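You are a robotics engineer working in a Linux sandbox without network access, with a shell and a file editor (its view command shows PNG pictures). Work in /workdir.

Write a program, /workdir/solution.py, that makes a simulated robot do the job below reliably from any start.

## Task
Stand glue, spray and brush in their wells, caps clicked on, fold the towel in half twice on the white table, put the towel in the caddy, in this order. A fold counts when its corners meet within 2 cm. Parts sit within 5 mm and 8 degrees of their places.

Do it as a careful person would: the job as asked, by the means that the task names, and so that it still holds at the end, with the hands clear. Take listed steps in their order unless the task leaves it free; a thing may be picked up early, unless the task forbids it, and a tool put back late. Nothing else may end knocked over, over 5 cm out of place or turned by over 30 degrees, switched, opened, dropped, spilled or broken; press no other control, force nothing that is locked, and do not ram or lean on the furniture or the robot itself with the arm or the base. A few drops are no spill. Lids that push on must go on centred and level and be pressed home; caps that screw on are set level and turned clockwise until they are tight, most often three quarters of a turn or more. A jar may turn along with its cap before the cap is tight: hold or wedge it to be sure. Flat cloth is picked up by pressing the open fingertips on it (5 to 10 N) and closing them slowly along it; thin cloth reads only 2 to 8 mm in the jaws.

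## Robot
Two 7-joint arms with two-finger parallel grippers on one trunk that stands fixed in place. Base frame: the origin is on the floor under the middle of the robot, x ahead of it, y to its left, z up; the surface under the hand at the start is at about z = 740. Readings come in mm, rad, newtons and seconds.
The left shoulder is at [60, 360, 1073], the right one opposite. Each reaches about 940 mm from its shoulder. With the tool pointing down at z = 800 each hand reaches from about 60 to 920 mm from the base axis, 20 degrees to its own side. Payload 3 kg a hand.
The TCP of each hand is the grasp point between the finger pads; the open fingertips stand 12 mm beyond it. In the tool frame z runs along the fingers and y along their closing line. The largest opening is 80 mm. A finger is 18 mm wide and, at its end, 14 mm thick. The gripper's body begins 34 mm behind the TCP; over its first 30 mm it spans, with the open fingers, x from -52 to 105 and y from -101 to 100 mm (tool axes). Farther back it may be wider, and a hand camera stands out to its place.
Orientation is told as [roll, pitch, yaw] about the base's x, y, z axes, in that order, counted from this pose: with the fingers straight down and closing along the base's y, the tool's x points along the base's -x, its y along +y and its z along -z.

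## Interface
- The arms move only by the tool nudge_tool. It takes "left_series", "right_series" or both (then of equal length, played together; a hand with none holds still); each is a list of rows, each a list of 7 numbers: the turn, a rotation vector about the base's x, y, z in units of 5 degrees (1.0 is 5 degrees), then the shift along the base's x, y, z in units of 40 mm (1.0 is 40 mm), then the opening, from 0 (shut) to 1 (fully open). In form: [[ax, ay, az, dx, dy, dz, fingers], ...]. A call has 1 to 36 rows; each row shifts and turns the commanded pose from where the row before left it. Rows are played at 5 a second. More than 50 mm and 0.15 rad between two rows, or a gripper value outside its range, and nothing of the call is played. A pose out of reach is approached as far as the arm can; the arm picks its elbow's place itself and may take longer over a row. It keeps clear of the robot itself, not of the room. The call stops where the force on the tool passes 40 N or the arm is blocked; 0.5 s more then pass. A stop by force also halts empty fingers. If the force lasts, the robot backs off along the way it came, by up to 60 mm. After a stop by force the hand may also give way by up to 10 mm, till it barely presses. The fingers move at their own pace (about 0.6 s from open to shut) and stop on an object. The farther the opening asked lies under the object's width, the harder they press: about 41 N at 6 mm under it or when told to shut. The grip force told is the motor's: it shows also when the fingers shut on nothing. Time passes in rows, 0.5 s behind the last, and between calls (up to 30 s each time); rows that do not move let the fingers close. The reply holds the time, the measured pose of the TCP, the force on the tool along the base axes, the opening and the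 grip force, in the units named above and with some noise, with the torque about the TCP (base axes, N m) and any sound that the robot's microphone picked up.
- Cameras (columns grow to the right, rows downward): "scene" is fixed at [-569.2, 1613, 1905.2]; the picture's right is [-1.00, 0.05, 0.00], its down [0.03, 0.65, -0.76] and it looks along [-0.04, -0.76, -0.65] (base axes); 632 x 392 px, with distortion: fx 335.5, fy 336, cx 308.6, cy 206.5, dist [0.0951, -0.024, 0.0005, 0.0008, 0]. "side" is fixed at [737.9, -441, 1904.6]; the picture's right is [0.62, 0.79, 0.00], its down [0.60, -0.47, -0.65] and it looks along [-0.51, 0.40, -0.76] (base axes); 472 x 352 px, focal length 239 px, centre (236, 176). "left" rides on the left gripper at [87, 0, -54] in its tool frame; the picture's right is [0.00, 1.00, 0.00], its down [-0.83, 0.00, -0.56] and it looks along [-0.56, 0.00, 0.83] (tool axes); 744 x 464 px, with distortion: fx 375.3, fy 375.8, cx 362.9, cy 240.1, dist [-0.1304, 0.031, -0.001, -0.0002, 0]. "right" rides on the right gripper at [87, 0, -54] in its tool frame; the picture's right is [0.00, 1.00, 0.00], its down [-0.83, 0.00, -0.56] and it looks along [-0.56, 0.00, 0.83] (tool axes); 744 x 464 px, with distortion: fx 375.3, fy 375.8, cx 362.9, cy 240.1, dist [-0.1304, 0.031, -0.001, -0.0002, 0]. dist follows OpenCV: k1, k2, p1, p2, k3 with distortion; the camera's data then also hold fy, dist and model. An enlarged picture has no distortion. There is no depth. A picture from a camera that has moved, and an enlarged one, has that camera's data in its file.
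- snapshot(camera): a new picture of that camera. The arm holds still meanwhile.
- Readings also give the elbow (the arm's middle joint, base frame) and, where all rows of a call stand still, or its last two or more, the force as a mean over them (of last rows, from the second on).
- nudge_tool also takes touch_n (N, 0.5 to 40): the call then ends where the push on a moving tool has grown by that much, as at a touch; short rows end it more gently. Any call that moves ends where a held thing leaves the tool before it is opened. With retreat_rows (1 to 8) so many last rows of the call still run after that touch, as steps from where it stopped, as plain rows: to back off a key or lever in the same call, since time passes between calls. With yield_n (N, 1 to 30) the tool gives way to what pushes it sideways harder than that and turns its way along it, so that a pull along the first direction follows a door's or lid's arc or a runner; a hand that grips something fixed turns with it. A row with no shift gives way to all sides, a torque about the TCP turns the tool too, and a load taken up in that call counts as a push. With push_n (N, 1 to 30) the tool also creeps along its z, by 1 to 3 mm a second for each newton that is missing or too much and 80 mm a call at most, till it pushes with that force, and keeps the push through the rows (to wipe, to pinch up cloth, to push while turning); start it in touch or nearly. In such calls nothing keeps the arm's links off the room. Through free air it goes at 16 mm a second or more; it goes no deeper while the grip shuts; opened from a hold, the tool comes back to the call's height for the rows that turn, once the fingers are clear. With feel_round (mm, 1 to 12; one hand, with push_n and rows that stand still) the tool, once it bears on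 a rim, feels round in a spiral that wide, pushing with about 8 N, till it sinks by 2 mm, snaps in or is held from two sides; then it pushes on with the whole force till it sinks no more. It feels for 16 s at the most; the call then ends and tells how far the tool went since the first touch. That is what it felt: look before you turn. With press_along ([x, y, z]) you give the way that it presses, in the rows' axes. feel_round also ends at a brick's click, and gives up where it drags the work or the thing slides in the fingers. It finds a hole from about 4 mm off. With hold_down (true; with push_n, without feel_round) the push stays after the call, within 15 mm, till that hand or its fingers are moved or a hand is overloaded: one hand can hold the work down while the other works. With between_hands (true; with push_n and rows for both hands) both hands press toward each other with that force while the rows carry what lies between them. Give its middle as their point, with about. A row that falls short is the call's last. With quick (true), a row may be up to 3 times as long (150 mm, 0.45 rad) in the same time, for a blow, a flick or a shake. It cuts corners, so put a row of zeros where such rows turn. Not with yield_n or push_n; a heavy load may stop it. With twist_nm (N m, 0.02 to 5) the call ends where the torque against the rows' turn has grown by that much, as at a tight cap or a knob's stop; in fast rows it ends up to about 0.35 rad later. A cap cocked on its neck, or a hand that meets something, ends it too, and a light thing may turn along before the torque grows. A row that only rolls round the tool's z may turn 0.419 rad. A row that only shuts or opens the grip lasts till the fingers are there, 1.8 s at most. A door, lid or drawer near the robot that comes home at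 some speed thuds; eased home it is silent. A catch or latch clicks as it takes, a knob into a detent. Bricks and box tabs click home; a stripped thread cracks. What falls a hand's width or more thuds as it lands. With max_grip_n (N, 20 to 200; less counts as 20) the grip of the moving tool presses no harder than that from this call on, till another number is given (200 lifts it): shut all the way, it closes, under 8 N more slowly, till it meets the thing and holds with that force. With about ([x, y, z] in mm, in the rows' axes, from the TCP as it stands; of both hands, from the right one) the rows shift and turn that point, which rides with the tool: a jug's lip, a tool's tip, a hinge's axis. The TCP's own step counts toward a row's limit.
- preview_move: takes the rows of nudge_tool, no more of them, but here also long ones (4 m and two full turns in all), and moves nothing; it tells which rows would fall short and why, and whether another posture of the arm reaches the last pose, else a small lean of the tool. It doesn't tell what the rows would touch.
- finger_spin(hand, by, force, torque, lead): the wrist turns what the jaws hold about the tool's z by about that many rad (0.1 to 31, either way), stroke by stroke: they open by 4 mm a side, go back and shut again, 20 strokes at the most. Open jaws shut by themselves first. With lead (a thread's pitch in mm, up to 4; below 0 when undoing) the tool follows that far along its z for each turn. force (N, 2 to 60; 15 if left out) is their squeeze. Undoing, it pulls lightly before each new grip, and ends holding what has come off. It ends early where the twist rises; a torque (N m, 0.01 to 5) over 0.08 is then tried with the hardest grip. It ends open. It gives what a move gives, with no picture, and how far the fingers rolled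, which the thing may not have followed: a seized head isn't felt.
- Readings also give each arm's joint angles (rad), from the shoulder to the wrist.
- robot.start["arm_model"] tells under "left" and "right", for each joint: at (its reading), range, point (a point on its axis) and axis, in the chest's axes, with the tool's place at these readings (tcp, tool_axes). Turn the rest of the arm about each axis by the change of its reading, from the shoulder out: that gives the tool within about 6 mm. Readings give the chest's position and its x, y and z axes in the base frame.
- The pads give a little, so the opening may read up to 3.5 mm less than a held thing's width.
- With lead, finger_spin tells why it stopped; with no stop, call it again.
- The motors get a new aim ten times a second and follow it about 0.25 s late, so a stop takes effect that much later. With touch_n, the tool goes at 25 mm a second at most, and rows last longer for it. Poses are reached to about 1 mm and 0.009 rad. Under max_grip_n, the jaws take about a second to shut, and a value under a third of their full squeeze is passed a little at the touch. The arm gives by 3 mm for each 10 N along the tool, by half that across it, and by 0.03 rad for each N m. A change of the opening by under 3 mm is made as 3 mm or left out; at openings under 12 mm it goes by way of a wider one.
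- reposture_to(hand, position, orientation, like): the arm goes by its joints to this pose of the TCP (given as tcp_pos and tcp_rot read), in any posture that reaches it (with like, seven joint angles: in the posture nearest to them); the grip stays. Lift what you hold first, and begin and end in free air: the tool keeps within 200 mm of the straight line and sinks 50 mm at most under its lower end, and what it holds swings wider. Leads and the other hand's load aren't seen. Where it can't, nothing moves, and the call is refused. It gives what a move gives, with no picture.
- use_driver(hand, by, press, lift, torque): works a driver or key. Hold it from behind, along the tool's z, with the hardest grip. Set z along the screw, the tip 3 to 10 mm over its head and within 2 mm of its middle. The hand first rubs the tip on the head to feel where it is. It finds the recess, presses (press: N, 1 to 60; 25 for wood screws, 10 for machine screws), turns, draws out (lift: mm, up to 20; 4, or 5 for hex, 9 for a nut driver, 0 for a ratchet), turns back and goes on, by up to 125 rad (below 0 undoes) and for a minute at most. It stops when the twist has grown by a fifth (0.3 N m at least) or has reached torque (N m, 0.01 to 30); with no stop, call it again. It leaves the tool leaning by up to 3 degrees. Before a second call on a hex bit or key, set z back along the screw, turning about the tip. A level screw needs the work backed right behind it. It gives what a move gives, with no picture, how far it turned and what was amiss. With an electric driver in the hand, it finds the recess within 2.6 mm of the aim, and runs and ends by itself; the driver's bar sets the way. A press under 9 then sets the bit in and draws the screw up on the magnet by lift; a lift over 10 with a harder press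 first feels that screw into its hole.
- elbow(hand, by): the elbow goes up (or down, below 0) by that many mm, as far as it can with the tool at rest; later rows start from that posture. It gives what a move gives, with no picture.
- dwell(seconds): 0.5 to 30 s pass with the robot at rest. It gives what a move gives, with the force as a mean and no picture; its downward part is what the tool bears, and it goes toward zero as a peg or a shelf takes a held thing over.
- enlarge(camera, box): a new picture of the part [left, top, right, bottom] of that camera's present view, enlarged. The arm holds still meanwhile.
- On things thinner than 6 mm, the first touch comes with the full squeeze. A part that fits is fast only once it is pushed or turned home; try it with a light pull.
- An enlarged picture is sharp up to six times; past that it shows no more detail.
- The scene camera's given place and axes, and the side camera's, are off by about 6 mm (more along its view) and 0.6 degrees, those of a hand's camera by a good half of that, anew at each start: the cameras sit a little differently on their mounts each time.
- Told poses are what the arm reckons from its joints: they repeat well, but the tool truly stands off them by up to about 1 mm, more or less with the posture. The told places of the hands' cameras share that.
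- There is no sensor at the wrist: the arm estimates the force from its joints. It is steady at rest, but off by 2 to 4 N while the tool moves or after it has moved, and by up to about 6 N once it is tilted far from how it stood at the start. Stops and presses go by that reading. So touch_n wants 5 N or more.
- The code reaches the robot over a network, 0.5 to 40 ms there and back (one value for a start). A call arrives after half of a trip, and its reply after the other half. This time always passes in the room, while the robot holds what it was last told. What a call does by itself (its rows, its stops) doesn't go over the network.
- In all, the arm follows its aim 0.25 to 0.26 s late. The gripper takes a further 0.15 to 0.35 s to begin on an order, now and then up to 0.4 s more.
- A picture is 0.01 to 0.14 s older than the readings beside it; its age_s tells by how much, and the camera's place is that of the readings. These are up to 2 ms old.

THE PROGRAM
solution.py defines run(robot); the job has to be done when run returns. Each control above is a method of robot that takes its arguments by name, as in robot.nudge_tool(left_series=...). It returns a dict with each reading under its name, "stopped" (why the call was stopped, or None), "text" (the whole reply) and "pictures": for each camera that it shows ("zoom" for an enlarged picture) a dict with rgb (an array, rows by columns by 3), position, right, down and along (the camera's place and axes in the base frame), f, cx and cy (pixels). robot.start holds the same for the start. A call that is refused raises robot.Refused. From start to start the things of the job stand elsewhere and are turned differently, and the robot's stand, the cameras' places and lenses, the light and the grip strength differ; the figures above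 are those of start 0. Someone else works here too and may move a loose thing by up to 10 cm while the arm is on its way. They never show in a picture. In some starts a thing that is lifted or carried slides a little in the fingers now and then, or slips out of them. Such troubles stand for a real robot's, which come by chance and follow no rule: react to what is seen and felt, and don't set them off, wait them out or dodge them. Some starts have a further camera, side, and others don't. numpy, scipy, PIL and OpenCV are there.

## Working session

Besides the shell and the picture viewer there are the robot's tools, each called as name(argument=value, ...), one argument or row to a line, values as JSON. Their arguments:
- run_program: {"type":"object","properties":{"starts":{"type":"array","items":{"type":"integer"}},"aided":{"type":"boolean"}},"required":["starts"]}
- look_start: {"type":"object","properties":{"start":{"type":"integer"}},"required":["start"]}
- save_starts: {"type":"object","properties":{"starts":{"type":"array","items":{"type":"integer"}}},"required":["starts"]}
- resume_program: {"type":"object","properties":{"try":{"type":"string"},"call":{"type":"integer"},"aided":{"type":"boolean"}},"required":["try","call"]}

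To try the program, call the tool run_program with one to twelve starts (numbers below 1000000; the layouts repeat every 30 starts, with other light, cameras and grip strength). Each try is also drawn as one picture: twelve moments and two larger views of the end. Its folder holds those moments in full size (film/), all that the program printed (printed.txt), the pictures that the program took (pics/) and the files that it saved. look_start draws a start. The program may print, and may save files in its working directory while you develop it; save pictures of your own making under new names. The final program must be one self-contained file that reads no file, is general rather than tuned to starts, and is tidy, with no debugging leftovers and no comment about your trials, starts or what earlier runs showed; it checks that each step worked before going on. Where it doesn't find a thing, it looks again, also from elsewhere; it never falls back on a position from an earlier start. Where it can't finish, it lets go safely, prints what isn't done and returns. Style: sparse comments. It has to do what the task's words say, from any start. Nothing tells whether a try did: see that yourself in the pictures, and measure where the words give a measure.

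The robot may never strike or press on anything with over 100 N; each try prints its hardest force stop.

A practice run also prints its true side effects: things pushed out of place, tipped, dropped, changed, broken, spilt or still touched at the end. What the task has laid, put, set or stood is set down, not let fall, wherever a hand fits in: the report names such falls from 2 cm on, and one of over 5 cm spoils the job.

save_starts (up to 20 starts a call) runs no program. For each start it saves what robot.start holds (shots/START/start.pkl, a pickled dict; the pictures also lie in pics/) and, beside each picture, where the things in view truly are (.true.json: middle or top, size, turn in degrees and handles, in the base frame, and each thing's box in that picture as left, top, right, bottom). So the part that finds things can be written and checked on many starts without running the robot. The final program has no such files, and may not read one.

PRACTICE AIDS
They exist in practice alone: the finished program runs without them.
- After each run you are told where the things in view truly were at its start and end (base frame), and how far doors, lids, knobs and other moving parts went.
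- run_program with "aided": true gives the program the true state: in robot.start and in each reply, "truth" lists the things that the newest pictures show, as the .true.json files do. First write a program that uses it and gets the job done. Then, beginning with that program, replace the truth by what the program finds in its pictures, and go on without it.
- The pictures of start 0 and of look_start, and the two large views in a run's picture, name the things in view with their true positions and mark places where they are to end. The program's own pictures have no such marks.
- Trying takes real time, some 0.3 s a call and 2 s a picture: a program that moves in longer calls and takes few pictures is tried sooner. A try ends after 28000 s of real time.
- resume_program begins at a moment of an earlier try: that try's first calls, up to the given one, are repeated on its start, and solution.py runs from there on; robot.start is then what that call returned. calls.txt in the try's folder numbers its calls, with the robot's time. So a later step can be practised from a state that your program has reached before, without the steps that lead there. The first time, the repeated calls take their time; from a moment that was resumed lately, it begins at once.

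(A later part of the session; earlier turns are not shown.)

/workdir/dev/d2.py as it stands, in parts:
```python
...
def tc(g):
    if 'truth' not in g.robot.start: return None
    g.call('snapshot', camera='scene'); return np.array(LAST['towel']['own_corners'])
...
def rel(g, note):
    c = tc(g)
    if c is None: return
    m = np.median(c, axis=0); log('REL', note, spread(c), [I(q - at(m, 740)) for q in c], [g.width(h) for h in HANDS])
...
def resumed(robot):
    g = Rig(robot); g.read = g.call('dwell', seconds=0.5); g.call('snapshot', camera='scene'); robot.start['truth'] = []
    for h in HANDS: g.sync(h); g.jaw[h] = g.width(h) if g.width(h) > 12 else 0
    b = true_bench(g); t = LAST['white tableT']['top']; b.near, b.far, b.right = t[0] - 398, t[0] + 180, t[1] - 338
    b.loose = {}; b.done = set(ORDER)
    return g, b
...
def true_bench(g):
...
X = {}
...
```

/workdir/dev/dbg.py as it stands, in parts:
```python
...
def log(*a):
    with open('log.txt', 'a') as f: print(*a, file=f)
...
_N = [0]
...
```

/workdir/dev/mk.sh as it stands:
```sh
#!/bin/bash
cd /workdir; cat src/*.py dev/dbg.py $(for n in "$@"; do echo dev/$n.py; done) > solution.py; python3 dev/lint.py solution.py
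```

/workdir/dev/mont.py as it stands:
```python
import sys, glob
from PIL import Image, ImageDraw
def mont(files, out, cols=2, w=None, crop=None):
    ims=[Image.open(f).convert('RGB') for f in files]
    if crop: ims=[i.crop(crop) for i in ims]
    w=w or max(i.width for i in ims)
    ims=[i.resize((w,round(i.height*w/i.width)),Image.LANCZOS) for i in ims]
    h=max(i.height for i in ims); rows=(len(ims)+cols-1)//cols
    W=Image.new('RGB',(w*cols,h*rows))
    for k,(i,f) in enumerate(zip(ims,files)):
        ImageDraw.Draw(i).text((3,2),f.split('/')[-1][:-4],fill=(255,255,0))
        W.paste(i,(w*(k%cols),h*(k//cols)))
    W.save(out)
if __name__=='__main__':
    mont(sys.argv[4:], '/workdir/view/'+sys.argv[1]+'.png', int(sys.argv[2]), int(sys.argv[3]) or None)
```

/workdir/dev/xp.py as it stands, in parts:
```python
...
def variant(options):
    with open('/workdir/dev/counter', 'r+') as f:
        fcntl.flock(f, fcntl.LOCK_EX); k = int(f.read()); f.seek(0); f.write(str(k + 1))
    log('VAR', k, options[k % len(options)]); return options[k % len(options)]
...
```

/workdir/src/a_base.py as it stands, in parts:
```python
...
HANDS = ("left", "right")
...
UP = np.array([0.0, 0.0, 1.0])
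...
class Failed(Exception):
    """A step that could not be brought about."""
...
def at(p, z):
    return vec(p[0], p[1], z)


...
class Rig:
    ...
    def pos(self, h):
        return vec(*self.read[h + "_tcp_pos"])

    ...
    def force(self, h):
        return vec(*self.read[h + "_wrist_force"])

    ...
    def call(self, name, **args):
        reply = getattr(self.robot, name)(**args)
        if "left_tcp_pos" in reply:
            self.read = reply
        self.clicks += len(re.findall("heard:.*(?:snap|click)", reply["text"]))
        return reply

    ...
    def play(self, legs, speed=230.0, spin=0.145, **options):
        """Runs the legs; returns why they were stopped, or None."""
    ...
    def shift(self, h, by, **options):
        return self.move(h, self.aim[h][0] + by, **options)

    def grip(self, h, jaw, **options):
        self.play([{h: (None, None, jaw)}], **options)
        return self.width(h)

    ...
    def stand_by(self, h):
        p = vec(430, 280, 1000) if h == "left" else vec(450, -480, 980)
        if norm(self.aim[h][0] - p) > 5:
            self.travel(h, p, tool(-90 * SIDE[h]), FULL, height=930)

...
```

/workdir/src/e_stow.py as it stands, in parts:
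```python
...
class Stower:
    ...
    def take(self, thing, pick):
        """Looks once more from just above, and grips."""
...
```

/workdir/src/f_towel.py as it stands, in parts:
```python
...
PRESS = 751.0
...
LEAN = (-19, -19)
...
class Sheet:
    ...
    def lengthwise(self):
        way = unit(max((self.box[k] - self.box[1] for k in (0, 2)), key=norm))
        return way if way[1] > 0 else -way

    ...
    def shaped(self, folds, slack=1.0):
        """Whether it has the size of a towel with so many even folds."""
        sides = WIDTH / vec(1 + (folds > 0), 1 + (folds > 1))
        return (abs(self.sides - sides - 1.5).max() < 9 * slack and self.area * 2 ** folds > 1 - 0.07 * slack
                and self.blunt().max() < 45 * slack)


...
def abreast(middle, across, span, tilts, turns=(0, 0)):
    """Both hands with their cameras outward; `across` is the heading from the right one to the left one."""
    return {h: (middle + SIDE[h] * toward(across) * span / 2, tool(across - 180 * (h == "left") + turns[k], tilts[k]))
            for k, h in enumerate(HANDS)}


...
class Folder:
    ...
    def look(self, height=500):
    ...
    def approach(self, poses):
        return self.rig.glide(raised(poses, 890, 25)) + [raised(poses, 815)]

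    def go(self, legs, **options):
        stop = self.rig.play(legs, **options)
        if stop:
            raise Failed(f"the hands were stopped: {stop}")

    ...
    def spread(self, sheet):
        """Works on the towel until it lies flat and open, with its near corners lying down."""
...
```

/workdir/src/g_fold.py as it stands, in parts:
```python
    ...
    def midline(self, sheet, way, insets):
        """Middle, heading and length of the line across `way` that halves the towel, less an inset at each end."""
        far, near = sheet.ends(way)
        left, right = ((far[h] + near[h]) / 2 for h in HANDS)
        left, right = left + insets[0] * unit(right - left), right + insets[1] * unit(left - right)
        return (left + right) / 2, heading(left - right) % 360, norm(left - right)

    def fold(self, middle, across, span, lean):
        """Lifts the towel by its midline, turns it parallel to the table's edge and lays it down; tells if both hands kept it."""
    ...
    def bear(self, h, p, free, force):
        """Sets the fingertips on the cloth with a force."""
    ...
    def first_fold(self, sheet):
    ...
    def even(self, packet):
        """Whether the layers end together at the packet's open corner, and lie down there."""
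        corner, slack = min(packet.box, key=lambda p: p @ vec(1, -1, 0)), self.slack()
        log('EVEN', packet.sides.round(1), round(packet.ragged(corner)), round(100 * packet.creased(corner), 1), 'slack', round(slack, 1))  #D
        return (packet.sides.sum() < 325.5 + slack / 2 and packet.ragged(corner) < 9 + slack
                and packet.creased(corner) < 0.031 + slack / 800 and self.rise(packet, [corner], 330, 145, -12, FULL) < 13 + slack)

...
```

run_program(
  starts=[49,57,58,40,52,59,60,61,62,64,69,75],
  aided=true,
)

```text
start 49: the program ran to its end; ended at 355 s after 200 calls; force stops 0; side effects: none; picture: runs/119_start49/film.png
truly, at the start (base frame, mm): glue stick middle [444.0, 283.0, 786.0], turned 163.0 degrees; bed spray middle [561.0, 248.0, 792.0], turned 163.0 degrees; nozzle brush middle [538.0, 378.0, 752.0], turned -107.0 degrees; glue cap middle [578.0, 305.0, 757.0], turned 163.0 degrees; spray cap middle [462.0, 340.0, 760.0], turned 163.0 degrees; towel middle [439.0, -152.0, 771.0], its own corners [[402.0, -170.0, 741.0], [477.0, -245.0, 746.0], [393.0, -159.0, 780.0], [476.0, -50.0, 741.0]], 18% lying open; white table top [646.0, -233.0, 740.0], turned -90.0 degrees; caddy top [520.0, 318.0, 744.0], turned 163.0 degrees; caddy middle [511.0, 289.0, 756.0], turned 163.0 degrees; box leaflet middle [935.0, 107.0, 873.0], turned -90.0 degrees; fan carrier middle [636.0, 589.0, 764.0], turned 0.0 degrees
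truly, at the end (base frame, mm): glue stick middle [444.0, 283.0, 786.0], turned 163.0 degrees; bed spray middle [561.0, 248.0, 792.0], turned 163.0 degrees; nozzle brush middle [538.0, 378.0, 752.0], turned -107.0 degrees; glue cap middle [578.0, 305.0, 757.0], turned 163.0 degrees; spray cap middle [462.0, 340.0, 760.0], turned 163.0 degrees; towel middle [500.0, -64.0, 744.0], its own corners [[422.0, 90.0, 741.0], [450.0, -224.0, 741.0], [462.0, -209.0, 757.0], [440.0, 77.0, 744.0]], 46% lying open; white table top [646.0, -233.0, 740.0], turned -90.0 degrees; caddy top [520.0, 318.0, 744.0], turned 163.0 degrees; winder leaflet middle [935.0, -343.0, 873.0], turned -90.0 degrees; caddy middle [511.0, 289.0, 756.0], turned 163.0 degrees; box leaflet middle [935.0, 107.0, 873.0], turned -90.0 degrees

start 57: the program ran to its end; ended at 360 s after 200 calls; force stops 0; side effects: none; picture: runs/119_start57/film.png
truly, at the start (base frame, mm): glue stick middle [562.0, 199.0, 786.0], turned 104.0 degrees; bed spray middle [591.0, 81.0, 792.0], turned 104.0 degrees; nozzle brush middle [691.0, 167.0, 752.0], turned -166.0 degrees; glue cap middle [649.0, 95.0, 757.0], turned 104.0 degrees; spray cap middle [620.0, 214.0, 760.0], turned 104.0 degrees; towel middle [445.0, -292.0, 770.0], its own corners [[398.0, -308.0, 746.0], [449.0, -404.0, 741.0], [388.0, -350.0, 753.0], [472.0, -174.0, 741.0]], 18% lying open; white table top [646.0, -333.0, 740.0], turned -90.0 degrees; caddy top [630.0, 152.0, 744.0], turned 104.0 degrees; caddy middle [601.0, 145.0, 756.0], turned 104.0 degrees; fan carrier middle [636.0, 489.0, 764.0], turned 0.0 degrees
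truly, at the end (base frame, mm): glue stick middle [562.0, 199.0, 786.0], turned 104.0 degrees; bed spray middle [591.0, 81.0, 792.0], turned 104.0 degrees; nozzle brush middle [691.0, 167.0, 752.0], turned -166.0 degrees; glue cap middle [649.0, 95.0, 757.0], turned 104.0 degrees; spray cap middle [620.0, 214.0, 760.0], turned 104.0 degrees; towel middle [487.0, -207.0, 743.0], its own corners [[408.0, -65.0, 745.0], [418.0, -50.0, 745.0], [419.0, -362.0, 741.0], [417.0, -354.0, 744.0]], 49% lying open; white table top [646.0, -333.0, 740.0], turned -90.0 degrees; caddy top [630.0, 152.0, 744.0], turned 104.0 degrees; winder leaflet middle [935.0, -443.0, 873.0], turned -90.0 degrees

start 58: the program ran to its end; ended at 280 s after 137 calls; force stops 0; side effects: none; picture: runs/119_start58/film.png
truly, at the start (base frame, mm): glue stick middle [544.0, 253.0, 786.0], turned 137.0 degrees; bed spray middle [633.0, 170.0, 792.0], turned 137.0 degrees; nozzle brush middle [670.0, 297.0, 752.0], turned -133.0 degrees; glue cap middle [674.0, 214.0, 757.0], turned 137.0 degrees; spray cap middle [585.0, 297.0, 760.0], turned 137.0 degrees; towel middle [518.0, -308.0, 765.0], its own corners [[481.0, -330.0, 741.0], [564.0, -408.0, 741.0], [472.0, -367.0, 788.0], [509.0, -162.0, 741.0]], 24% lying open; white table top [696.0, -283.0, 740.0], turned -90.0 degrees; caddy top [626.0, 251.0, 744.0], turned 137.0 degrees; caddy middle [606.0, 229.0, 756.0], turned 137.0 degrees; fan carrier middle [686.0, 539.0, 764.0], turned 0.0 degrees
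truly, at the end (base frame, mm): glue stick middle [544.0, 253.0, 786.0], turned 137.0 degrees; bed spray middle [633.0, 170.0, 792.0], turned 137.0 degrees; nozzle brush middle [670.0, 297.0, 752.0], turned -133.0 degrees; glue cap middle [674.0, 214.0, 757.0], turned 137.0 degrees; spray cap middle [585.0, 297.0, 760.0], turned 137.0 degrees; towel middle [714.0, -225.0, 752.0], its own corners [[691.0, -356.0, 754.0], [726.0, -111.0, 741.0], [699.0, -379.0, 741.0], [726.0, -115.0, 748.0]], 22% lying open; white table top [696.0, -283.0, 740.0], turned -90.0 degrees; caddy top [626.0, 251.0, 744.0], turned 137.0 degrees; winder leaflet middle [985.0, -393.0, 873.0], turned -90.0 degrees; caddy middle [606.0, 229.0, 756.0], turned 137.0 degrees; box leaflet middle [985.0, 57.0, 873.0], turned -90.0 degrees; folded teal t-shirt middle [520.0, -737.0, 750.0], turned -91.0 degrees; folded teal t-shirt middle [511.0, -741.0, 771.0], turned -89.0 degrees; teal t-shirt middle [800.0, -752.0, 775.0], its own corners (two of the hem, then the upper outer ends) [[825.0, -812.0, 741.0], [777.0, -761.0, 741.0], [811.0, -644.0, 741.0], [839.0, -728.0, 741.0]], the middle of its top edge [822.0, -736.0, 816.0], 17% lying open

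start 40: the program ran to its end; ended at 303 s after 189 calls; force stops 0; side effects: none; picture: runs/119_start40/film.png
truly, at the start (base frame, mm): glue stick middle [442.0, 255.0, 786.0], turned 174.0 degrees; bed spray middle [563.0, 241.0, 792.0], turned 174.0 degrees; nozzle brush middle [517.0, 365.0, 752.0], turned -96.0 degrees; glue cap middle [570.0, 301.0, 757.0], turned 174.0 degrees; spray cap middle [448.0, 315.0, 760.0], turned 174.0 degrees; towel middle [415.0, -184.0, 766.0], its own corners [[367.0, -192.0, 743.0], [421.0, -284.0, 741.0], [340.0, -222.0, 761.0], [466.0, -83.0, 741.0]], 18% lying open; white table top [646.0, -183.0, 740.0], turned -90.0 degrees; caddy top [509.0, 303.0, 744.0], turned 174.0 degrees; caddy middle [506.0, 273.0, 756.0], turned 174.0 degrees; fan carrier middle [636.0, 639.0, 764.0], turned 0.0 degrees
truly, at the end (base frame, mm): glue stick middle [442.0, 255.0, 786.0], turned 174.0 degrees; bed spray middle [563.0, 241.0, 792.0], turned 174.0 degrees; nozzle brush middle [517.0, 365.0, 752.0], turned -96.0 degrees; glue cap middle [570.0, 301.0, 757.0], turned 174.0 degrees; spray cap middle [448.0, 315.0, 760.0], turned 174.0 degrees; towel middle [494.0, -78.0, 744.0], its own corners [[429.0, 69.0, 749.0], [419.0, -210.0, 743.0], [425.0, -235.0, 741.0], [428.0, 74.0, 741.0]], 47% lying open; white table top [646.0, -183.0, 740.0], turned -90.0 degrees; caddy top [509.0, 303.0, 744.0], turned 174.0 degrees; winder leaflet middle [935.0, -293.0, 873.0], turned -90.0 degrees; caddy middle [506.0, 273.0, 756.0], turned 174.0 degrees

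start 52: the program ran to its end; ended at 261 s after 161 calls; force stops 0; side effects: none; picture: runs/119_start52/film.png
truly, at the start (base frame, mm): glue stick middle [558.0, 316.0, 786.0], turned 84.0 degrees; bed spray middle [546.0, 195.0, 792.0], turned 84.0 degrees; nozzle brush middle [669.0, 242.0, 752.0], turned 174.0 degrees; glue cap middle [605.0, 189.0, 757.0], turned 84.0 degrees; spray cap middle [618.0, 310.0, 760.0], turned 84.0 degrees; towel middle [452.0, -137.0, 764.0], its own corners [[407.0, -148.0, 746.0], [473.0, -218.0, 754.0], [385.0, -176.0, 741.0], [451.0, -22.0, 741.0]], 18% lying open; white table top [646.0, -183.0, 740.0], turned -90.0 degrees; caddy top [607.0, 249.0, 744.0], turned 84.0 degrees; caddy middle [577.0, 252.0, 756.0], turned 84.0 degrees; fan carrier middle [636.0, 639.0, 764.0], turned 0.0 degrees; box leaflet middle [935.0, 157.0, 873.0], turned -90.0 degrees
truly, at the end (base frame, mm): glue stick middle [558.0, 316.0, 786.0], turned 84.0 degrees; bed spray middle [546.0, 195.0, 792.0], turned 84.0 degrees; nozzle brush middle [669.0, 242.0, 752.0], turned 174.0 degrees; glue cap middle [605.0, 189.0, 757.0], turned 84.0 degrees; spray cap middle [618.0, 310.0, 760.0], turned 84.0 degrees; towel middle [499.0, -80.0, 745.0], its own corners [[429.0, 63.0, 746.0], [435.0, -207.0, 751.0], [433.0, -219.0, 749.0], [431.0, 59.0, 753.0]], 44% lying open; white table top [646.0, -183.0, 740.0], turned -90.0 degrees; caddy top [607.0, 249.0, 744.0], turned 84.0 degrees; winder leaflet middle [935.0, -293.0, 873.0], turned -90.0 degrees; folded teal t-shirt middle [470.0, -637.0, 750.0], turned -91.0 degrees; folded teal t-shirt middle [461.0, -641.0, 771.0], turned -89.0 degrees; caddy middle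 [577.0, 252.0, 756.0], turned 84.0 degrees

start 59: the program ran to its end; ended at 318 s after 181 calls; force stops 1, the hardest at 40 N; side effects: none; picture: runs/119_start59/film.png
truly, at the start (base frame, mm): glue stick middle [438.0, 171.0, 786.0], turned 155.0 degrees; bed spray middle [549.0, 120.0, 792.0], turned 155.0 degrees; nozzle brush middle [544.0, 252.0, 752.0], turned -115.0 degrees; glue cap middle [574.0, 175.0, 757.0], turned 155.0 degrees; spray cap middle [463.0, 226.0, 760.0], turned 155.0 degrees; towel middle [450.0, -352.0, 766.0], its own corners [[404.0, -378.0, 741.0], [497.0, -454.0, 752.0], [414.0, -400.0, 792.0], [424.0, -220.0, 741.0]], 23% lying open; white table top [646.0, -333.0, 740.0], turned -90.0 degrees; caddy top [517.0, 195.0, 744.0], turned 155.0 degrees; fan carrier middle [636.0, 489.0, 764.0], turned 0.0 degrees; caddy middle [505.0, 168.0, 756.0], turned 155.0 degrees
truly, at the end (base frame, mm): glue stick middle [438.0, 171.0, 786.0], turned 155.0 degrees; bed spray middle [549.0, 120.0, 792.0], turned 155.0 degrees; nozzle brush middle [544.0, 252.0, 752.0], turned -115.0 degrees; glue cap middle [574.0, 175.0, 757.0], turned 155.0 degrees; spray cap middle [463.0, 226.0, 760.0], turned 155.0 degrees; towel middle [497.0, -166.0, 743.0], its own corners [[425.0, -310.0, 751.0], [416.0, -315.0, 741.0], [437.0, -6.0, 744.0], [433.0, -24.0, 742.0]], 48% lying open; white table top [646.0, -333.0, 740.0], turned -90.0 degrees; caddy top [517.0, 195.0, 744.0], turned 155.0 degrees; folded teal t-shirt middle [461.0, -791.0, 771.0], turned -89.0 degrees; folded teal t-shirt middle [470.0, -787.0, 750.0], turned -91.0 degrees; caddy middle [505.0, 168.0, 756.0], turned 155.0 degrees

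start 60: the program ran to its end; ended at 299 s after 179 calls; force stops 0; side effects: none; picture: runs/119_start60/film.png
truly, at the start (base frame, mm): glue stick middle [535.0, 191.0, 786.0], turned 7.0 degrees; bed spray middle [413.0, 177.0, 792.0], turned 7.0 degrees; nozzle brush middle [487.0, 67.0, 752.0], turned 97.0 degrees; glue cap middle [421.0, 117.0, 757.0], turned 7.0 degrees; spray cap middle [542.0, 132.0, 760.0], turned 7.0 degrees; towel middle [480.0, -156.0, 765.0], its own corners [[434.0, -187.0, 760.0], [498.0, -250.0, 758.0], [407.0, -207.0, 741.0], [508.0, -67.0, 741.0]], 18% lying open; white table top [646.0, -183.0, 740.0], turned -90.0 degrees; caddy top [480.0, 129.0, 744.0], turned 7.0 degrees; caddy middle [476.0, 159.0, 756.0], turned 7.0 degrees; winder leaflet middle [935.0, -293.0, 873.0], turned -90.0 degrees
truly, at the end (base frame, mm): glue stick middle [535.0, 191.0, 786.0], turned 7.0 degrees; bed spray middle [413.0, 177.0, 792.0], turned 7.0 degrees; nozzle brush middle [487.0, 67.0, 752.0], turned 97.0 degrees; glue cap middle [421.0, 117.0, 757.0], turned 7.0 degrees; spray cap middle [542.0, 132.0, 760.0], turned 7.0 degrees; towel middle [481.0, -137.0, 746.0], its own corners [[403.0, -264.0, 741.0], [403.0, -269.0, 748.0], [432.0, 10.0, 749.0], [433.0, 12.0, 743.0]], 42% lying open; white table top [646.0, -183.0, 740.0], turned -90.0 degrees; caddy top [480.0, 129.0, 744.0], turned 7.0 degrees; folded teal t-shirt middle [461.0, -641.0, 771.0], turned -89.0 degrees; folded teal t-shirt middle [469.0, -637.0, 750.0], turned -91.0 degrees; teal t-shirt middle [750.0, -652.0, 775.0], its own corners (two of the hem, then the upper outer ends) [[774.0, -712.0, 741.0], [727.0, -662.0, 741.0],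 [760.0, -545.0, 741.0], [789.0, -628.0, 741.0]], the middle of its top edge [772.0, -636.0, 816.0], 17% lying open

start 61: the program ran to its end; ended at 351 s after 190 calls; force stops 0; side effects: none; picture: runs/119_start61/film.png
truly, at the start (base frame, mm): glue stick middle [380.0, 237.0, 786.0], turned 127.0 degrees; bed spray middle [453.0, 139.0, 792.0], turned 127.0 degrees; nozzle brush middle [512.0, 257.0, 752.0], turned -143.0 degrees; glue cap middle [501.0, 175.0, 757.0], turned 127.0 degrees; spray cap middle [428.0, 273.0, 760.0], turned 127.0 degrees; towel middle [453.0, -236.0, 766.0], its own corners [[401.0, -241.0, 749.0], [463.0, -329.0, 748.0], [393.0, -293.0, 767.0], [478.0, -121.0, 741.0]], 20% lying open; white table top [646.0, -233.0, 740.0], turned -90.0 degrees; caddy top [461.0, 220.0, 744.0], turned 127.0 degrees; caddy middle [437.0, 202.0, 756.0], turned 127.0 degrees; fan carrier middle [636.0, 589.0, 764.0], turned 0.0 degrees
truly, at the end (base frame, mm): glue stick middle [380.0, 237.0, 786.0], turned 127.0 degrees; bed spray middle [453.0, 139.0, 792.0], turned 127.0 degrees; nozzle brush middle [512.0, 257.0, 752.0], turned -143.0 degrees; glue cap middle [501.0, 175.0, 757.0], turned 127.0 degrees; spray cap middle [428.0, 273.0, 760.0], turned 127.0 degrees; towel middle [498.0, -172.0, 745.0], its own corners [[442.0, -21.0, 744.0], [437.0, -300.0, 752.0], [417.0, -317.0, 741.0], [435.0, -23.0, 741.0]], 47% lying open; white table top [646.0, -233.0, 740.0], turned -90.0 degrees; caddy top [461.0, 220.0, 744.0], turned 127.0 degrees; winder leaflet middle [935.0, -343.0, 873.0], turned -90.0 degrees; folded teal t-shirt middle [470.0, -687.0, 750.0], turned -91.0 degrees; folded teal t-shirt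 middle [461.0, -691.0, 771.0], turned -89.0 degrees

start 62: the program ran to its end; ended at 274 s after 164 calls; force stops 0; side effects: none; picture: runs/119_start62/film.png
truly, at the start (base frame, mm): glue stick middle [455.0, 82.0, 786.0], turned -133.0 degrees; bed spray middle [538.0, 171.0, 792.0], turned -133.0 degrees; nozzle brush middle [412.0, 208.0, 752.0], turned -43.0 degrees; glue cap middle [495.0, 212.0, 757.0], turned -133.0 degrees; spray cap middle [411.0, 123.0, 760.0], turned -133.0 degrees; towel middle [454.0, -276.0, 763.0], its own corners [[396.0, -277.0, 752.0], [459.0, -368.0, 749.0], [410.0, -301.0, 795.0], [470.0, -143.0, 741.0]], 25% lying open; white table top [646.0, -333.0, 740.0], turned -90.0 degrees; caddy top [457.0, 165.0, 744.0], turned -133.0 degrees; caddy middle [479.0, 144.0, 756.0], turned -133.0 degrees; fan carrier middle [636.0, 489.0, 764.0], turned 0.0 degrees; winder leaflet middle [935.0, -443.0, 873.0], turned -90.0 degrees
truly, at the end (base frame, mm): glue stick middle [455.0, 82.0, 786.0], turned -133.0 degrees; bed spray middle [538.0, 171.0, 792.0], turned -133.0 degrees; nozzle brush middle [412.0, 208.0, 752.0], turned -43.0 degrees; glue cap middle [495.0, 212.0, 757.0], turned -133.0 degrees; spray cap middle [411.0, 123.0, 760.0], turned -133.0 degrees; towel middle [480.0, -188.0, 745.0], its own corners [[429.0, -30.0, 743.0], [395.0, -331.0, 747.0], [388.0, -312.0, 750.0], [429.0, -43.0, 745.0]], 46% lying open; white table top [646.0, -333.0, 740.0], turned -90.0 degrees; caddy top [457.0, 165.0, 744.0], turned -133.0 degrees; folded teal t-shirt middle [461.0, -791.0, 771.0], turned -89.0 degrees; folded teal t-shirt middle [470.0, -787.0, 750.0], turned -91.0 degrees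; caddy middle [479.0, 144.0, 756.0], turned -133.0 degrees

start 64: the program ran to its end; ended at 270 s after 161 calls; force stops 0; side effects: none; picture: runs/119_start64/film.png
truly, at the start (base frame, mm): glue stick middle [444.0, 26.0, 786.0], turned -97.0 degrees; bed spray middle [459.0, 147.0, 792.0], turned -97.0 degrees; nozzle brush middle [335.0, 102.0, 752.0], turned -7.0 degrees; glue cap middle [400.0, 154.0, 757.0], turned -97.0 degrees; spray cap middle [384.0, 33.0, 760.0], turned -97.0 degrees; towel middle [459.0, -289.0, 765.0], its own corners [[409.0, -304.0, 744.0], [484.0, -377.0, 757.0], [405.0, -321.0, 810.0], [448.0, -155.0, 741.0]], 23% lying open; white table top [646.0, -333.0, 740.0], turned -90.0 degrees; caddy top [397.0, 94.0, 744.0], turned -97.0 degrees; caddy middle [427.0, 90.0, 756.0], turned -97.0 degrees; fan carrier middle [636.0, 489.0, 764.0], turned 0.0 degrees
truly, at the end (base frame, mm): glue stick middle [444.0, 26.0, 786.0], turned -97.0 degrees; bed spray middle [459.0, 147.0, 792.0], turned -97.0 degrees; nozzle brush middle [335.0, 102.0, 752.0], turned -7.0 degrees; glue cap middle [400.0, 154.0, 757.0], turned -97.0 degrees; spray cap middle [384.0, 33.0, 760.0], turned -97.0 degrees; towel middle [492.0, -210.0, 745.0], its own corners [[419.0, -60.0, 741.0], [437.0, -369.0, 742.0], [430.0, -350.0, 743.0], [427.0, -61.0, 750.0]], 46% lying open; white table top [646.0, -333.0, 740.0], turned -90.0 degrees; caddy top [397.0, 94.0, 744.0], turned -97.0 degrees; winder leaflet middle [935.0, -443.0, 873.0], turned -90.0 degrees; caddy middle [427.0, 90.0, 756.0], turned -97.0 degrees

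start 69: the program ran to its end; ended at 261 s after 120 calls; force stops 1, the hardest at 40 N; side effects: none; picture: runs/119_start69/film.png
truly, at the start (base frame, mm): glue stick middle [428.0, 334.0, 786.0], turned 85.0 degrees; bed spray middle [416.0, 213.0, 792.0], turned 85.0 degrees; nozzle brush middle [540.0, 261.0, 752.0], turned 175.0 degrees; glue cap middle [476.0, 207.0, 757.0], turned 85.0 degrees; spray cap middle [488.0, 328.0, 760.0], turned 85.0 degrees; towel middle [431.0, -160.0, 764.0], its own corners [[383.0, -165.0, 742.0], [428.0, -270.0, 750.0], [426.0, -155.0, 794.0], [471.0, -30.0, 741.0]], 25% lying open; white table top [646.0, -183.0, 740.0], turned -90.0 degrees; caddy top [477.0, 267.0, 744.0], turned 85.0 degrees; fan carrier middle [636.0, 639.0, 764.0], turned 0.0 degrees; caddy middle [447.0, 270.0, 756.0], turned 85.0 degrees; box leaflet middle [935.0, 157.0, 873.0], turned -90.0 degrees; winder leaflet middle [935.0, -293.0, 873.0], turned -90.0 degrees
truly, at the end (base frame, mm): glue stick middle [428.0, 334.0, 786.0], turned 85.0 degrees; bed spray middle [416.0, 213.0, 792.0], turned 85.0 degrees; nozzle brush middle [540.0, 261.0, 752.0], turned 175.0 degrees; glue cap middle [476.0, 207.0, 757.0], turned 85.0 degrees; spray cap middle [488.0, 328.0, 760.0], turned 85.0 degrees; towel middle [542.0, -115.0, 742.0], its own corners [[386.0, 47.0, 744.0], [414.0, -261.0, 751.0], [696.0, -275.0, 747.0], [703.0, 37.0, 741.0]], 97% lying open; white table top [646.0, -183.0, 740.0], turned -90.0 degrees; caddy top [477.0, 267.0, 744.0], turned 85.0 degrees; winder leaflet middle [935.0, -293.0, 873.0], turned -90.0 degrees; box leaflet middle [935.0, 157.0, 873.0], turned -90.0 degrees; caddy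 middle [447.0, 270.0, 756.0], turned 85.0 degrees; folded teal t-shirt middle [469.0, -637.0, 750.0], turned -91.0 degrees; folded teal t-shirt middle [461.0, -641.0, 771.0], turned -89.0 degrees

start 75: the program ran to its end; ended at 425 s after 241 calls; force stops 0; side effects: none; picture: runs/119_start75/film.png
truly, at the start (base frame, mm): glue stick middle [551.0, 169.0, 786.0], turned 13.0 degrees; bed spray middle [432.0, 141.0, 792.0], turned 13.0 degrees; nozzle brush middle [517.0, 40.0, 752.0], turned 103.0 degrees; glue cap middle [445.0, 82.0, 757.0], turned 13.0 degrees; spray cap middle [564.0, 110.0, 760.0], turned 13.0 degrees; towel middle [471.0, -377.0, 763.0], its own corners [[423.0, -388.0, 741.0], [468.0, -486.0, 741.0], [524.0, -391.0, 782.0], [505.0, -256.0, 741.0]], 24% lying open; white table top [646.0, -333.0, 740.0], turned -90.0 degrees; caddy top [503.0, 101.0, 744.0], turned 13.0 degrees; caddy middle [496.0, 130.0, 756.0], turned 13.0 degrees; fan carrier middle [636.0, 489.0, 764.0], turned 0.0 degrees
truly, at the end (base frame, mm): glue stick middle [551.0, 169.0, 786.0], turned 13.0 degrees; bed spray middle [432.0, 141.0, 792.0], turned 13.0 degrees; nozzle brush middle [517.0, 40.0, 752.0], turned 103.0 degrees; glue cap middle [445.0, 82.0, 757.0], turned 13.0 degrees; spray cap middle [564.0, 110.0, 760.0], turned 13.0 degrees; towel middle [487.0, -218.0, 745.0], its own corners [[404.0, -82.0, 742.0], [438.0, -364.0, 745.0], [418.0, -365.0, 741.0], [412.0, -72.0, 741.0]], 46% lying open; white table top [646.0, -333.0, 740.0], turned -90.0 degrees; caddy top [503.0, 101.0, 744.0], turned 13.0 degrees; winder leaflet middle [935.0, -443.0, 873.0], turned -90.0 degrees
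```

```bash
cd /workdir; for d in runs/119_*; do grep -E "^(RES|CRASH|NOTE [^s])" $d/log.txt | sed "s/^/${d##*start} /"; done | sort -k3,3 -s | cut -c1-150; python3 dev/mont.py a 10 200 $(for n in base slow to5 cross wide flat; do ls runs/119_*/pic_*_$n.jpg | head -10; done) ; for n in base slow to5 cross wide flat; do ls runs/119_*/pic_*_$n.jpg | wc -l; done
```

```text
58 CRASH  |   File "solution.py", line 2376, in main |     s = f.spread(f.look()); X['strip'] = 1; f.first_fold(s); names = list(V) |   File "solution
69 CRASH  |   File "solution.py", line 2376, in main |     s = f.spread(f.look()); X['strip'] = 1; f.first_fold(s); names = list(V) |   File "solution
40 RES base -6 (3.0, 18.9) (2.7, 18.4) 2.7 4.1
49 RES base -3 (2.9, 21.1) (2.9, 21.2) 2.9 2.9
52 RES base 0 (2.3, 19.8) (2.1, 19.7) 2.1 3.9
57 RES base 6 (3.4, 22.1) (3.1, 22.2) 3.1 4.1
59 RES base 3 (2.9, 22.2) (2.9, 22.8) 2.9 0.0
61 RES base -3 (2.8, 21.1) (2.4, 21.3) 2.4 3.8
64 RES base 6 (2.0, 22.2) (2.0, 22.5) 2.0 2.0
75 RES base -6 (3.2, 21.3) (2.9, 21.0) 2.9 1.9
40 RES cross 3 (5.7, 18.5) (5.7, 17.9) 5.7 79.9
52 RES cross 6 (7.3, 20.2) (7.3, 20.4) 7.3 79.8
57 RES cross 0 (5.4, 36.2) (5.8, 21.7) 5.8 79.9
59 RES cross -6 (4.3, 22.0) (4.3, 21.9) 4.3 79.9
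60 RES cross -3 (3.0, 22.0) (2.9, 21.2) 2.9 79.8
62 RES cross -3 (2.4, 30.3) (2.4, 18.8) 2.4 80.0
64 RES cross 0 (3.0, 22.6) (3.0, 22.4) 3.0 80.0
75 RES cross 3 (3.8, 18.8) (3.8, 18.1) 3.8 79.7
52 NOTE desync right [-3.  0. -9.]
40 RES flat 6 (2.2, 25.7) (2.2, 25.8) 2.2 79.9
49 RES flat 3 (2.9, 18.2) (2.6, 17.6) 2.6 79.7
57 RES flat -3 (2.4, 22.7) (2.4, 22.8) 2.4 79.6
59 RES flat 0 (2.5, 22.2) (2.5, 22.2) 2.5 79.9
60 RES flat -6 (4.0, 21.8) (3.9, 21.8) 3.9 80.0
61 RES flat 3 (5.6, 18.5) (5.2, 17.1) 5.2 79.4
62 RES flat -6 (2.4, 18.3) (2.4, 18.3) 2.4 80.0
64 RES flat -3 (4.8, 5.7) (4.5, 4.9) 4.5 79.8
75 RES flat 6 (3.5, 21.1) (3.5, 20.4) 3.5 80.0
58 NOTE lost
49 RES slow 6 (2.2, 21.0) (2.2, 20.8) 2.2 2.2
52 RES slow 3 (2.3, 19.2) (2.3, 18.7) 2.3 3.9
57 RES slow -6 (2.0, 24.5) (2.0, 24.1) 2.0 4.1
59 RES slow -3 (3.2, 43.1) (3.2, 22.7) 3.2 4.0
60 RES slow 0 (4.2, 21.4) (4.2, 21.1) 4.2 4.3
61 RES slow 6 (2.4, 20.9) (2.4, 20.1) 2.4 2.1
62 RES slow 0 (3.2, 18.6) (2.8, 18.2) 2.8 4.0
64 RES slow -6 (7.8, 13.5) (2.8, 2.0) 2.8 5.5
40 RES to5 0 (6.2, 6.7) (6.2, 3.5) 4.3 3.8
49 RES to5 -6 (6.4, 6.2) (4.8, 0.1) 2.2 5.4
52 RES to5 -3 (7.5, 18.4) (2.9, 0.4) 2.1 1.8
59 RES to5 6 (4.3, 1.6) (4.0, 0.5) 2.2 2.5
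60 RES to5 3 (3.2, 34.9) (5.1, 1.7) 3.6 3.8
61 RES to5 -6 (6.6, 14.6) (4.5, 0.3) 3.1 2.4
62 RES to5 3 (5.6, 0.9) (5.2, 0.4) 2.4 2.0
75 RES to5 0 (5.4, 3.1) (5.4, 2.9) 3.8 3.8
40 RES wide -3 (4.1, 18.9) (3.8, 17.2) 3.8 6.2
49 RES wide 0 (5.1, 21.7) (4.8, 21.2) 4.8 6.4
52 RES wide -6 (4.9, 19.7) (4.7, 18.8) 4.7 4.7
57 RES wide 3 (4.1, 21.3) (4.1, 21.3) 4.1 6.5
60 RES wide 6 (5.2, 18.8) (5.2, 17.7) 5.2 4.2
61 RES wide 0 (6.6, 21.2) (6.3, 19.9) 6.3 3.5
62 RES wide 6 (5.2, 19.1) (4.0, 17.9) 4.0 6.8
64 RES wide 3 (7.8, 7.5) (6.8, 5.4) 6.8 7.0
75 RES wide -3 (5.8, 33.2) (6.1, 21.0) 6.1 4.2
8
8
8
8
9
9
```

View /workdir/view/a.png

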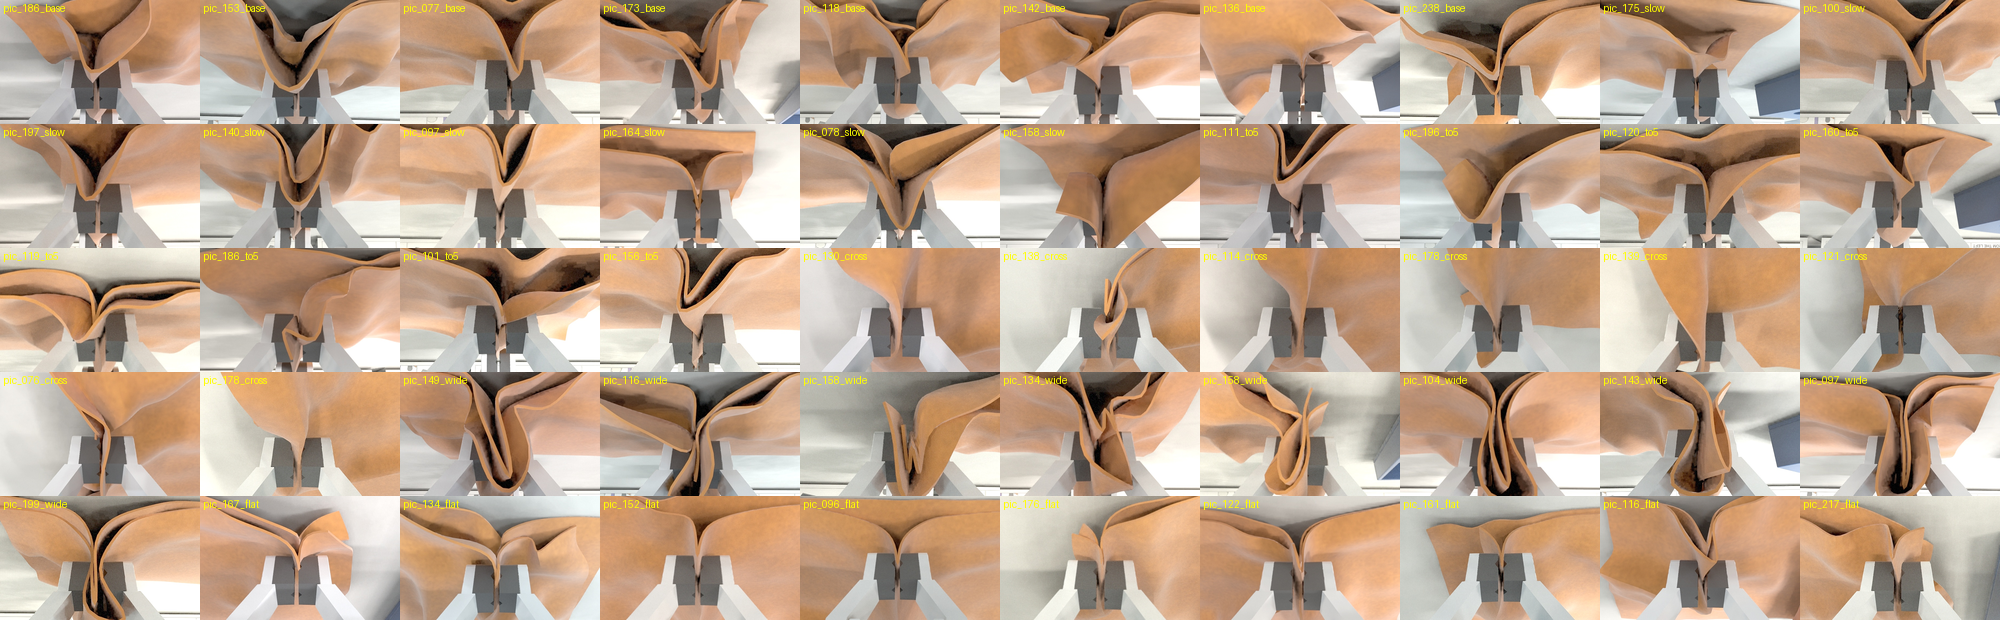

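```bash
cd /workdir; for d in runs/119_*; do grep -E "^(RES|TAKE)" $d/log.txt | paste - - | sed "s/^/${d##*start} /"; done | awk '{for(i=1;i<=NF;i++) if($i=="RES") print $(i+1), $0}' | sort -s -k1,1 | cut -c1-175 | grep -E "^(wide|cross|base)"
```

```text
base 40 TAKE up [[9, 14, 13], [27, -8, 1], [-9, 17, 10], [-9, 17, 1]] [2.7, 4.1] [-1, 1]	RES base -6 (3.0, 18.9) (2.7, 18.4) 2.7 4.1
base 49 TAKE up [[1, 10, 5], [3, 8, 1], [0, -2, 3], [1, -2, 1]] [2.9, 2.9] [-2, 0]	RES base -3 (2.9, 21.1) (2.9, 21.2) 2.9 2.9
base 52 TAKE up [[9, 21, 7], [18, 8, 1], [12, 16, 8], [15, 7, 1]] [2.1, 3.9] [0, -2]	RES base 0 (2.3, 19.8) (2.1, 19.7) 2.1 3.9
base 57 TAKE up [[-5, 20, 4], [-5, 20, 1], [14, 14, 5], [20, 2, 4]] [3.1, 4.1] [0, -2]	RES base 6 (3.4, 22.1) (3.1, 22.2) 3.1 4.1
base 59 TAKE up [[7, 23, 2], [6, 31, 1], [5, 12, 5], [8, 14, 2]] [2.9, 0.0] [-4, -1]	RES base 3 (2.9, 22.2) (2.9, 22.8) 2.9 0.0
base 61 TAKE up [[31, 19, 16], [1, 22, 3], [10, 12, 3], [10, 12, 1]] [2.4, 3.8] [-1, -1]	RES base -3 (2.8, 21.1) (2.4, 21.3) 2.4 3.8
base 64 TAKE up [[-1, 0, 5], [-1, -1, 1], [53, -20, 7], [26, -23, 4]] [2.0, 2.0] [-2, -2]	RES base 6 (2.0, 22.2) (2.0, 22.5) 2.0 2.0
base 75 TAKE up [[29, -5, 18], [12, -8, 13], [2, 15, 2], [-11, 24, 1]] [2.9, 1.9] [1, 0]	RES base -6 (3.2, 21.3) (2.9, 21.0) 2.9 1.9
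cross 40 TAKE up [[-8, 8, 3], [-8, 8, 1], [-19, 15, 19], [-20, 24, 1]] [5.7, 79.9] [-1, 1]	RES cross 3 (5.7, 18.5) (5.7, 17.9) 5.7 79.9
cross 52 TAKE up [[-1, -1, 8], [0, 1, 1], [6, 9, 54], [10, 7, 33]] [7.3, 79.8] [-1, 1]	RES cross 6 (7.3, 20.2) (7.3, 20.4) 7.3 79.8
cross 57 TAKE up [[-26, 15, 3], [-27, 16, 1], [-20, 10, 3], [-19, 10, 1]] [5.8, 79.9] [-1, 0]	RES cross 0 (5.4, 36.2) (5.8, 21.7) 5.8 79.9
cross 59 TAKE up [[7, 10, 24], [-8, 33, 1], [-5, 5, 4], [-5, 5, 2]] [4.3, 79.9] [-1, 1]	RES cross -6 (4.3, 22.0) (4.3, 21.9) 4.3 79.9
cross 60 TAKE up [[-21, 18, 19], [-28, 17, 13], [-5, -1, 8], [-5, -2, 5]] [2.9, 79.8] [0, 2]	RES cross -3 (3.0, 22.0) (2.9, 21.2) 2.9 79.8
cross 62 TAKE up [[-23, 16, 32], [-20, 9, 8], [-5, 4, 4], [-8, 8, 1]] [2.4, 80.0] [-2, 1]	RES cross -3 (2.4, 30.3) (2.4, 18.8) 2.4 80.0
cross 64 TAKE up [[-17, 12, 5], [-17, 14, 1], [-36, 29, 8], [-37, 32, 3]] [3.0, 80.0] [1, 0]	RES cross 0 (3.0, 22.6) (3.0, 22.4) 3.0 80.0
cross 75 TAKE up [[-15, 13, 5], [-15, 14, 1], [-14, 13, 40], [-15, 40, 5]] [3.8, 79.7] [0, 0]	RES cross 3 (3.8, 18.8) (3.8, 18.1) 3.8 79.7
wide 40 TAKE up [[13, 38, 3], [15, 23, 1], [12, 39, 7], [12, 39, 1]] [3.8, 6.2] [-2, 1]	RES wide -3 (4.1, 18.9) (3.8, 17.2) 3.8 6.2
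wide 49 TAKE up [[0, 52, 7], [7, 52, 1], [-2, 54, 3], [-2, 55, 1]] [4.8, 6.4] [0, 0]	RES wide 0 (5.1, 21.7) (4.8, 21.2) 4.8 6.4
wide 52 TAKE up [[7, 18, 25], [0, 37, 32], [9, 25, 12], [6, 27, 6]] [4.7, 4.7] [-1, 1]	RES wide -6 (4.9, 19.7) (4.7, 18.8) 4.7 4.7
wide 57 TAKE up [[6, 38, 3], [9, 33, 1], [7, 40, 2], [8, 36, 1]] [4.1, 6.5] [-1, 0]	RES wide 3 (4.1, 21.3) (4.1, 21.3) 4.1 6.5
wide 60 TAKE up [[2, 35, 8], [3, 34, 1], [18, 21, 13], [17, 27, 6]] [5.2, 4.2] [-1, -2]	RES wide 6 (5.2, 18.8) (5.2, 17.7) 5.2 4.2
wide 61 TAKE up [[0, 34, 18], [3, 29, 3], [-1, 57, 3], [1, 56, 1]] [6.3, 3.5] [-1, -1]	RES wide 0 (6.6, 21.2) (6.3, 19.9) 6.3 3.5
wide 62 TAKE up [[2, 38, 10], [-1, 41, 9], [11, 11, 23], [9, 27, 8]] [4.0, 6.8] [0, 0]	RES wide 6 (5.2, 19.1) (4.0, 17.9) 4.0 6.8
wide 64 TAKE up [[15, 30, 5], [16, 27, 1], [17, 39, 9], [13, 35, 4]] [6.8, 7.0] [-2, -1]	RES wide 3 (7.8, 7.5) (6.8, 5.4) 6.8 7.0
wide 75 TAKE up [[16, 35, 4], [12, 36, 1], [17, 29, 3], [23, 18, 1]] [6.1, 4.2] [0, 1]	RES wide -3 (5.8, 33.2) (6.1, 21.0) 6.1 4.2
```

```bash
cd /workdir; python3 dev/mont.py a 5 400 $(ls runs/119_*/pic_*_wide.jpg) $(ls runs/119_*/pic_*_base.jpg | head -6); ls runs/119_*/pic_*_wide.jpg
```

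```text
runs/119_start40/pic_149_wide.jpg
runs/119_start49/pic_116_wide.jpg
runs/119_start52/pic_158_wide.jpg
runs/119_start57/pic_134_wide.jpg
runs/119_start60/pic_158_wide.jpg
runs/119_start61/pic_104_wide.jpg
runs/119_start62/pic_143_wide.jpg
runs/119_start64/pic_097_wide.jpg
runs/119_start75/pic_199_wide.jpg
```

View /workdir/view/a.png

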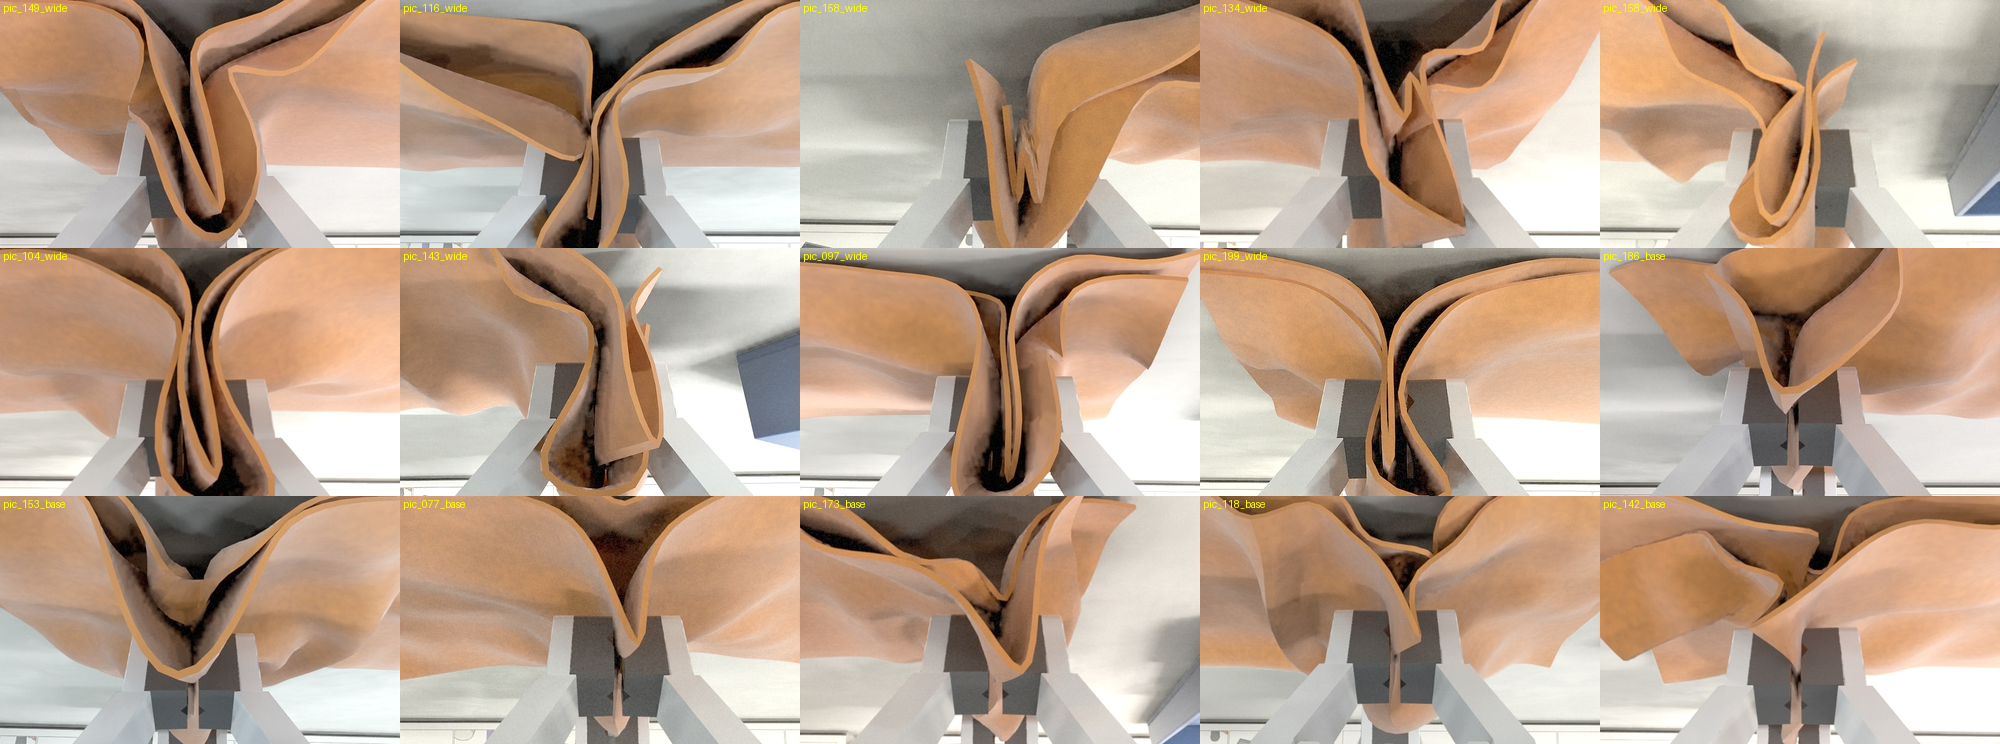

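```bash
cd /workdir; cat > dev/e62.py <<'EOF'
def zj(g, note, h='left'):
    z = g.call('enlarge', camera=h, box=[243, 230, 483, 462])['pictures']['zoom']['rgb']; cv2.imwrite('pic_%03d_%s.jpg' % (_N[0], note), np.clip(255 * (z[..., ::-1] / 200.) ** 0.6, 0, 255).astype(np.uint8))
V = dict(a=dict(jr=80), b=dict(), d=dict(sim=1), e=dict(jr=80, sim=1))
def trial(f, s, name):
    g = f.rig; v = dict(il=38, lean=LEAN, jl=80, jr=41, F=12, sim=0) | V[name]
    middle, across, span = f.midline(s, s.lengthwise(), (v['il'], 12))
    poses = abreast(at(middle, PRESS + 3), across, span, v['lean']); c = tc(g)
    f.go(f.approach(poses) + [{h: (p + 14 * UP, None, v['j' + h[0]]) for h, (p, _) in poses.items()} | {"speed": 100}])
    marks = {h: (p + np.clip(g.aim[h][0] - g.pos(h), -2, 2), g.force(h)[2]) for h, (p, _) in poses.items()}
    f.bear('right', *marks['right'], 11)
    if not v['sim']: g.grip('right', 0, max_grip_n=20); g.shift('right', 18 * UP, speed=40); take(g, c, 'right')
    f.bear('left', *marks['left'], v['F'])
    g.play([{h: (None, None, 0) for h in (HANDS if v['sim'] else ['left'])}], max_grip_n=20); take(g, c, 'shut')
    g.play([abreast(at(middle, 775), across, span, v['lean'])], speed=60)
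    take(g, c, 'up'); zj(g, name + 'L'); zj(g, name + 'R', 'right')
    def let_go(hands, jaw, away):
        g.play([{h: (None, None, 30) for h in HANDS}])
        g.play([{h: (g.aim[h][0] + d,) for h in HANDS} for d in ((10, 0, 0), (20, 0, 12), (45, 0, 35))], speed=100)
    f.let_go = let_go
    f.fold(middle, across, span, v['lean']); rel(g, 'PACKET')
    s = f.look(420); log('FOLDED 2', s.shaped(2), f.even(s))
def main(robot):
    g, b = resumed(robot); f = Folder(b)
    b.loose = true_bench(g).loose; b.done = set(); name = variant(list(V))
    g.stand_by("left"); look = f.look; f.curl = lambda s: 0
    def limited(*a):
        if g.read['time'] > 240 and not X.get('strip'): raise Failed('late')
        return look(*a)
    f.look = limited
    s = f.spread(f.look()); X['strip'] = 1; f.first_fold(s)
    trial(f, f.look(420), name)
EOF
echo 0 > dev/counter; bash dev/mk.sh d2 xp e62
```

```text
NO ATTR held setter 1018
NO ATTR f seek 2324
```

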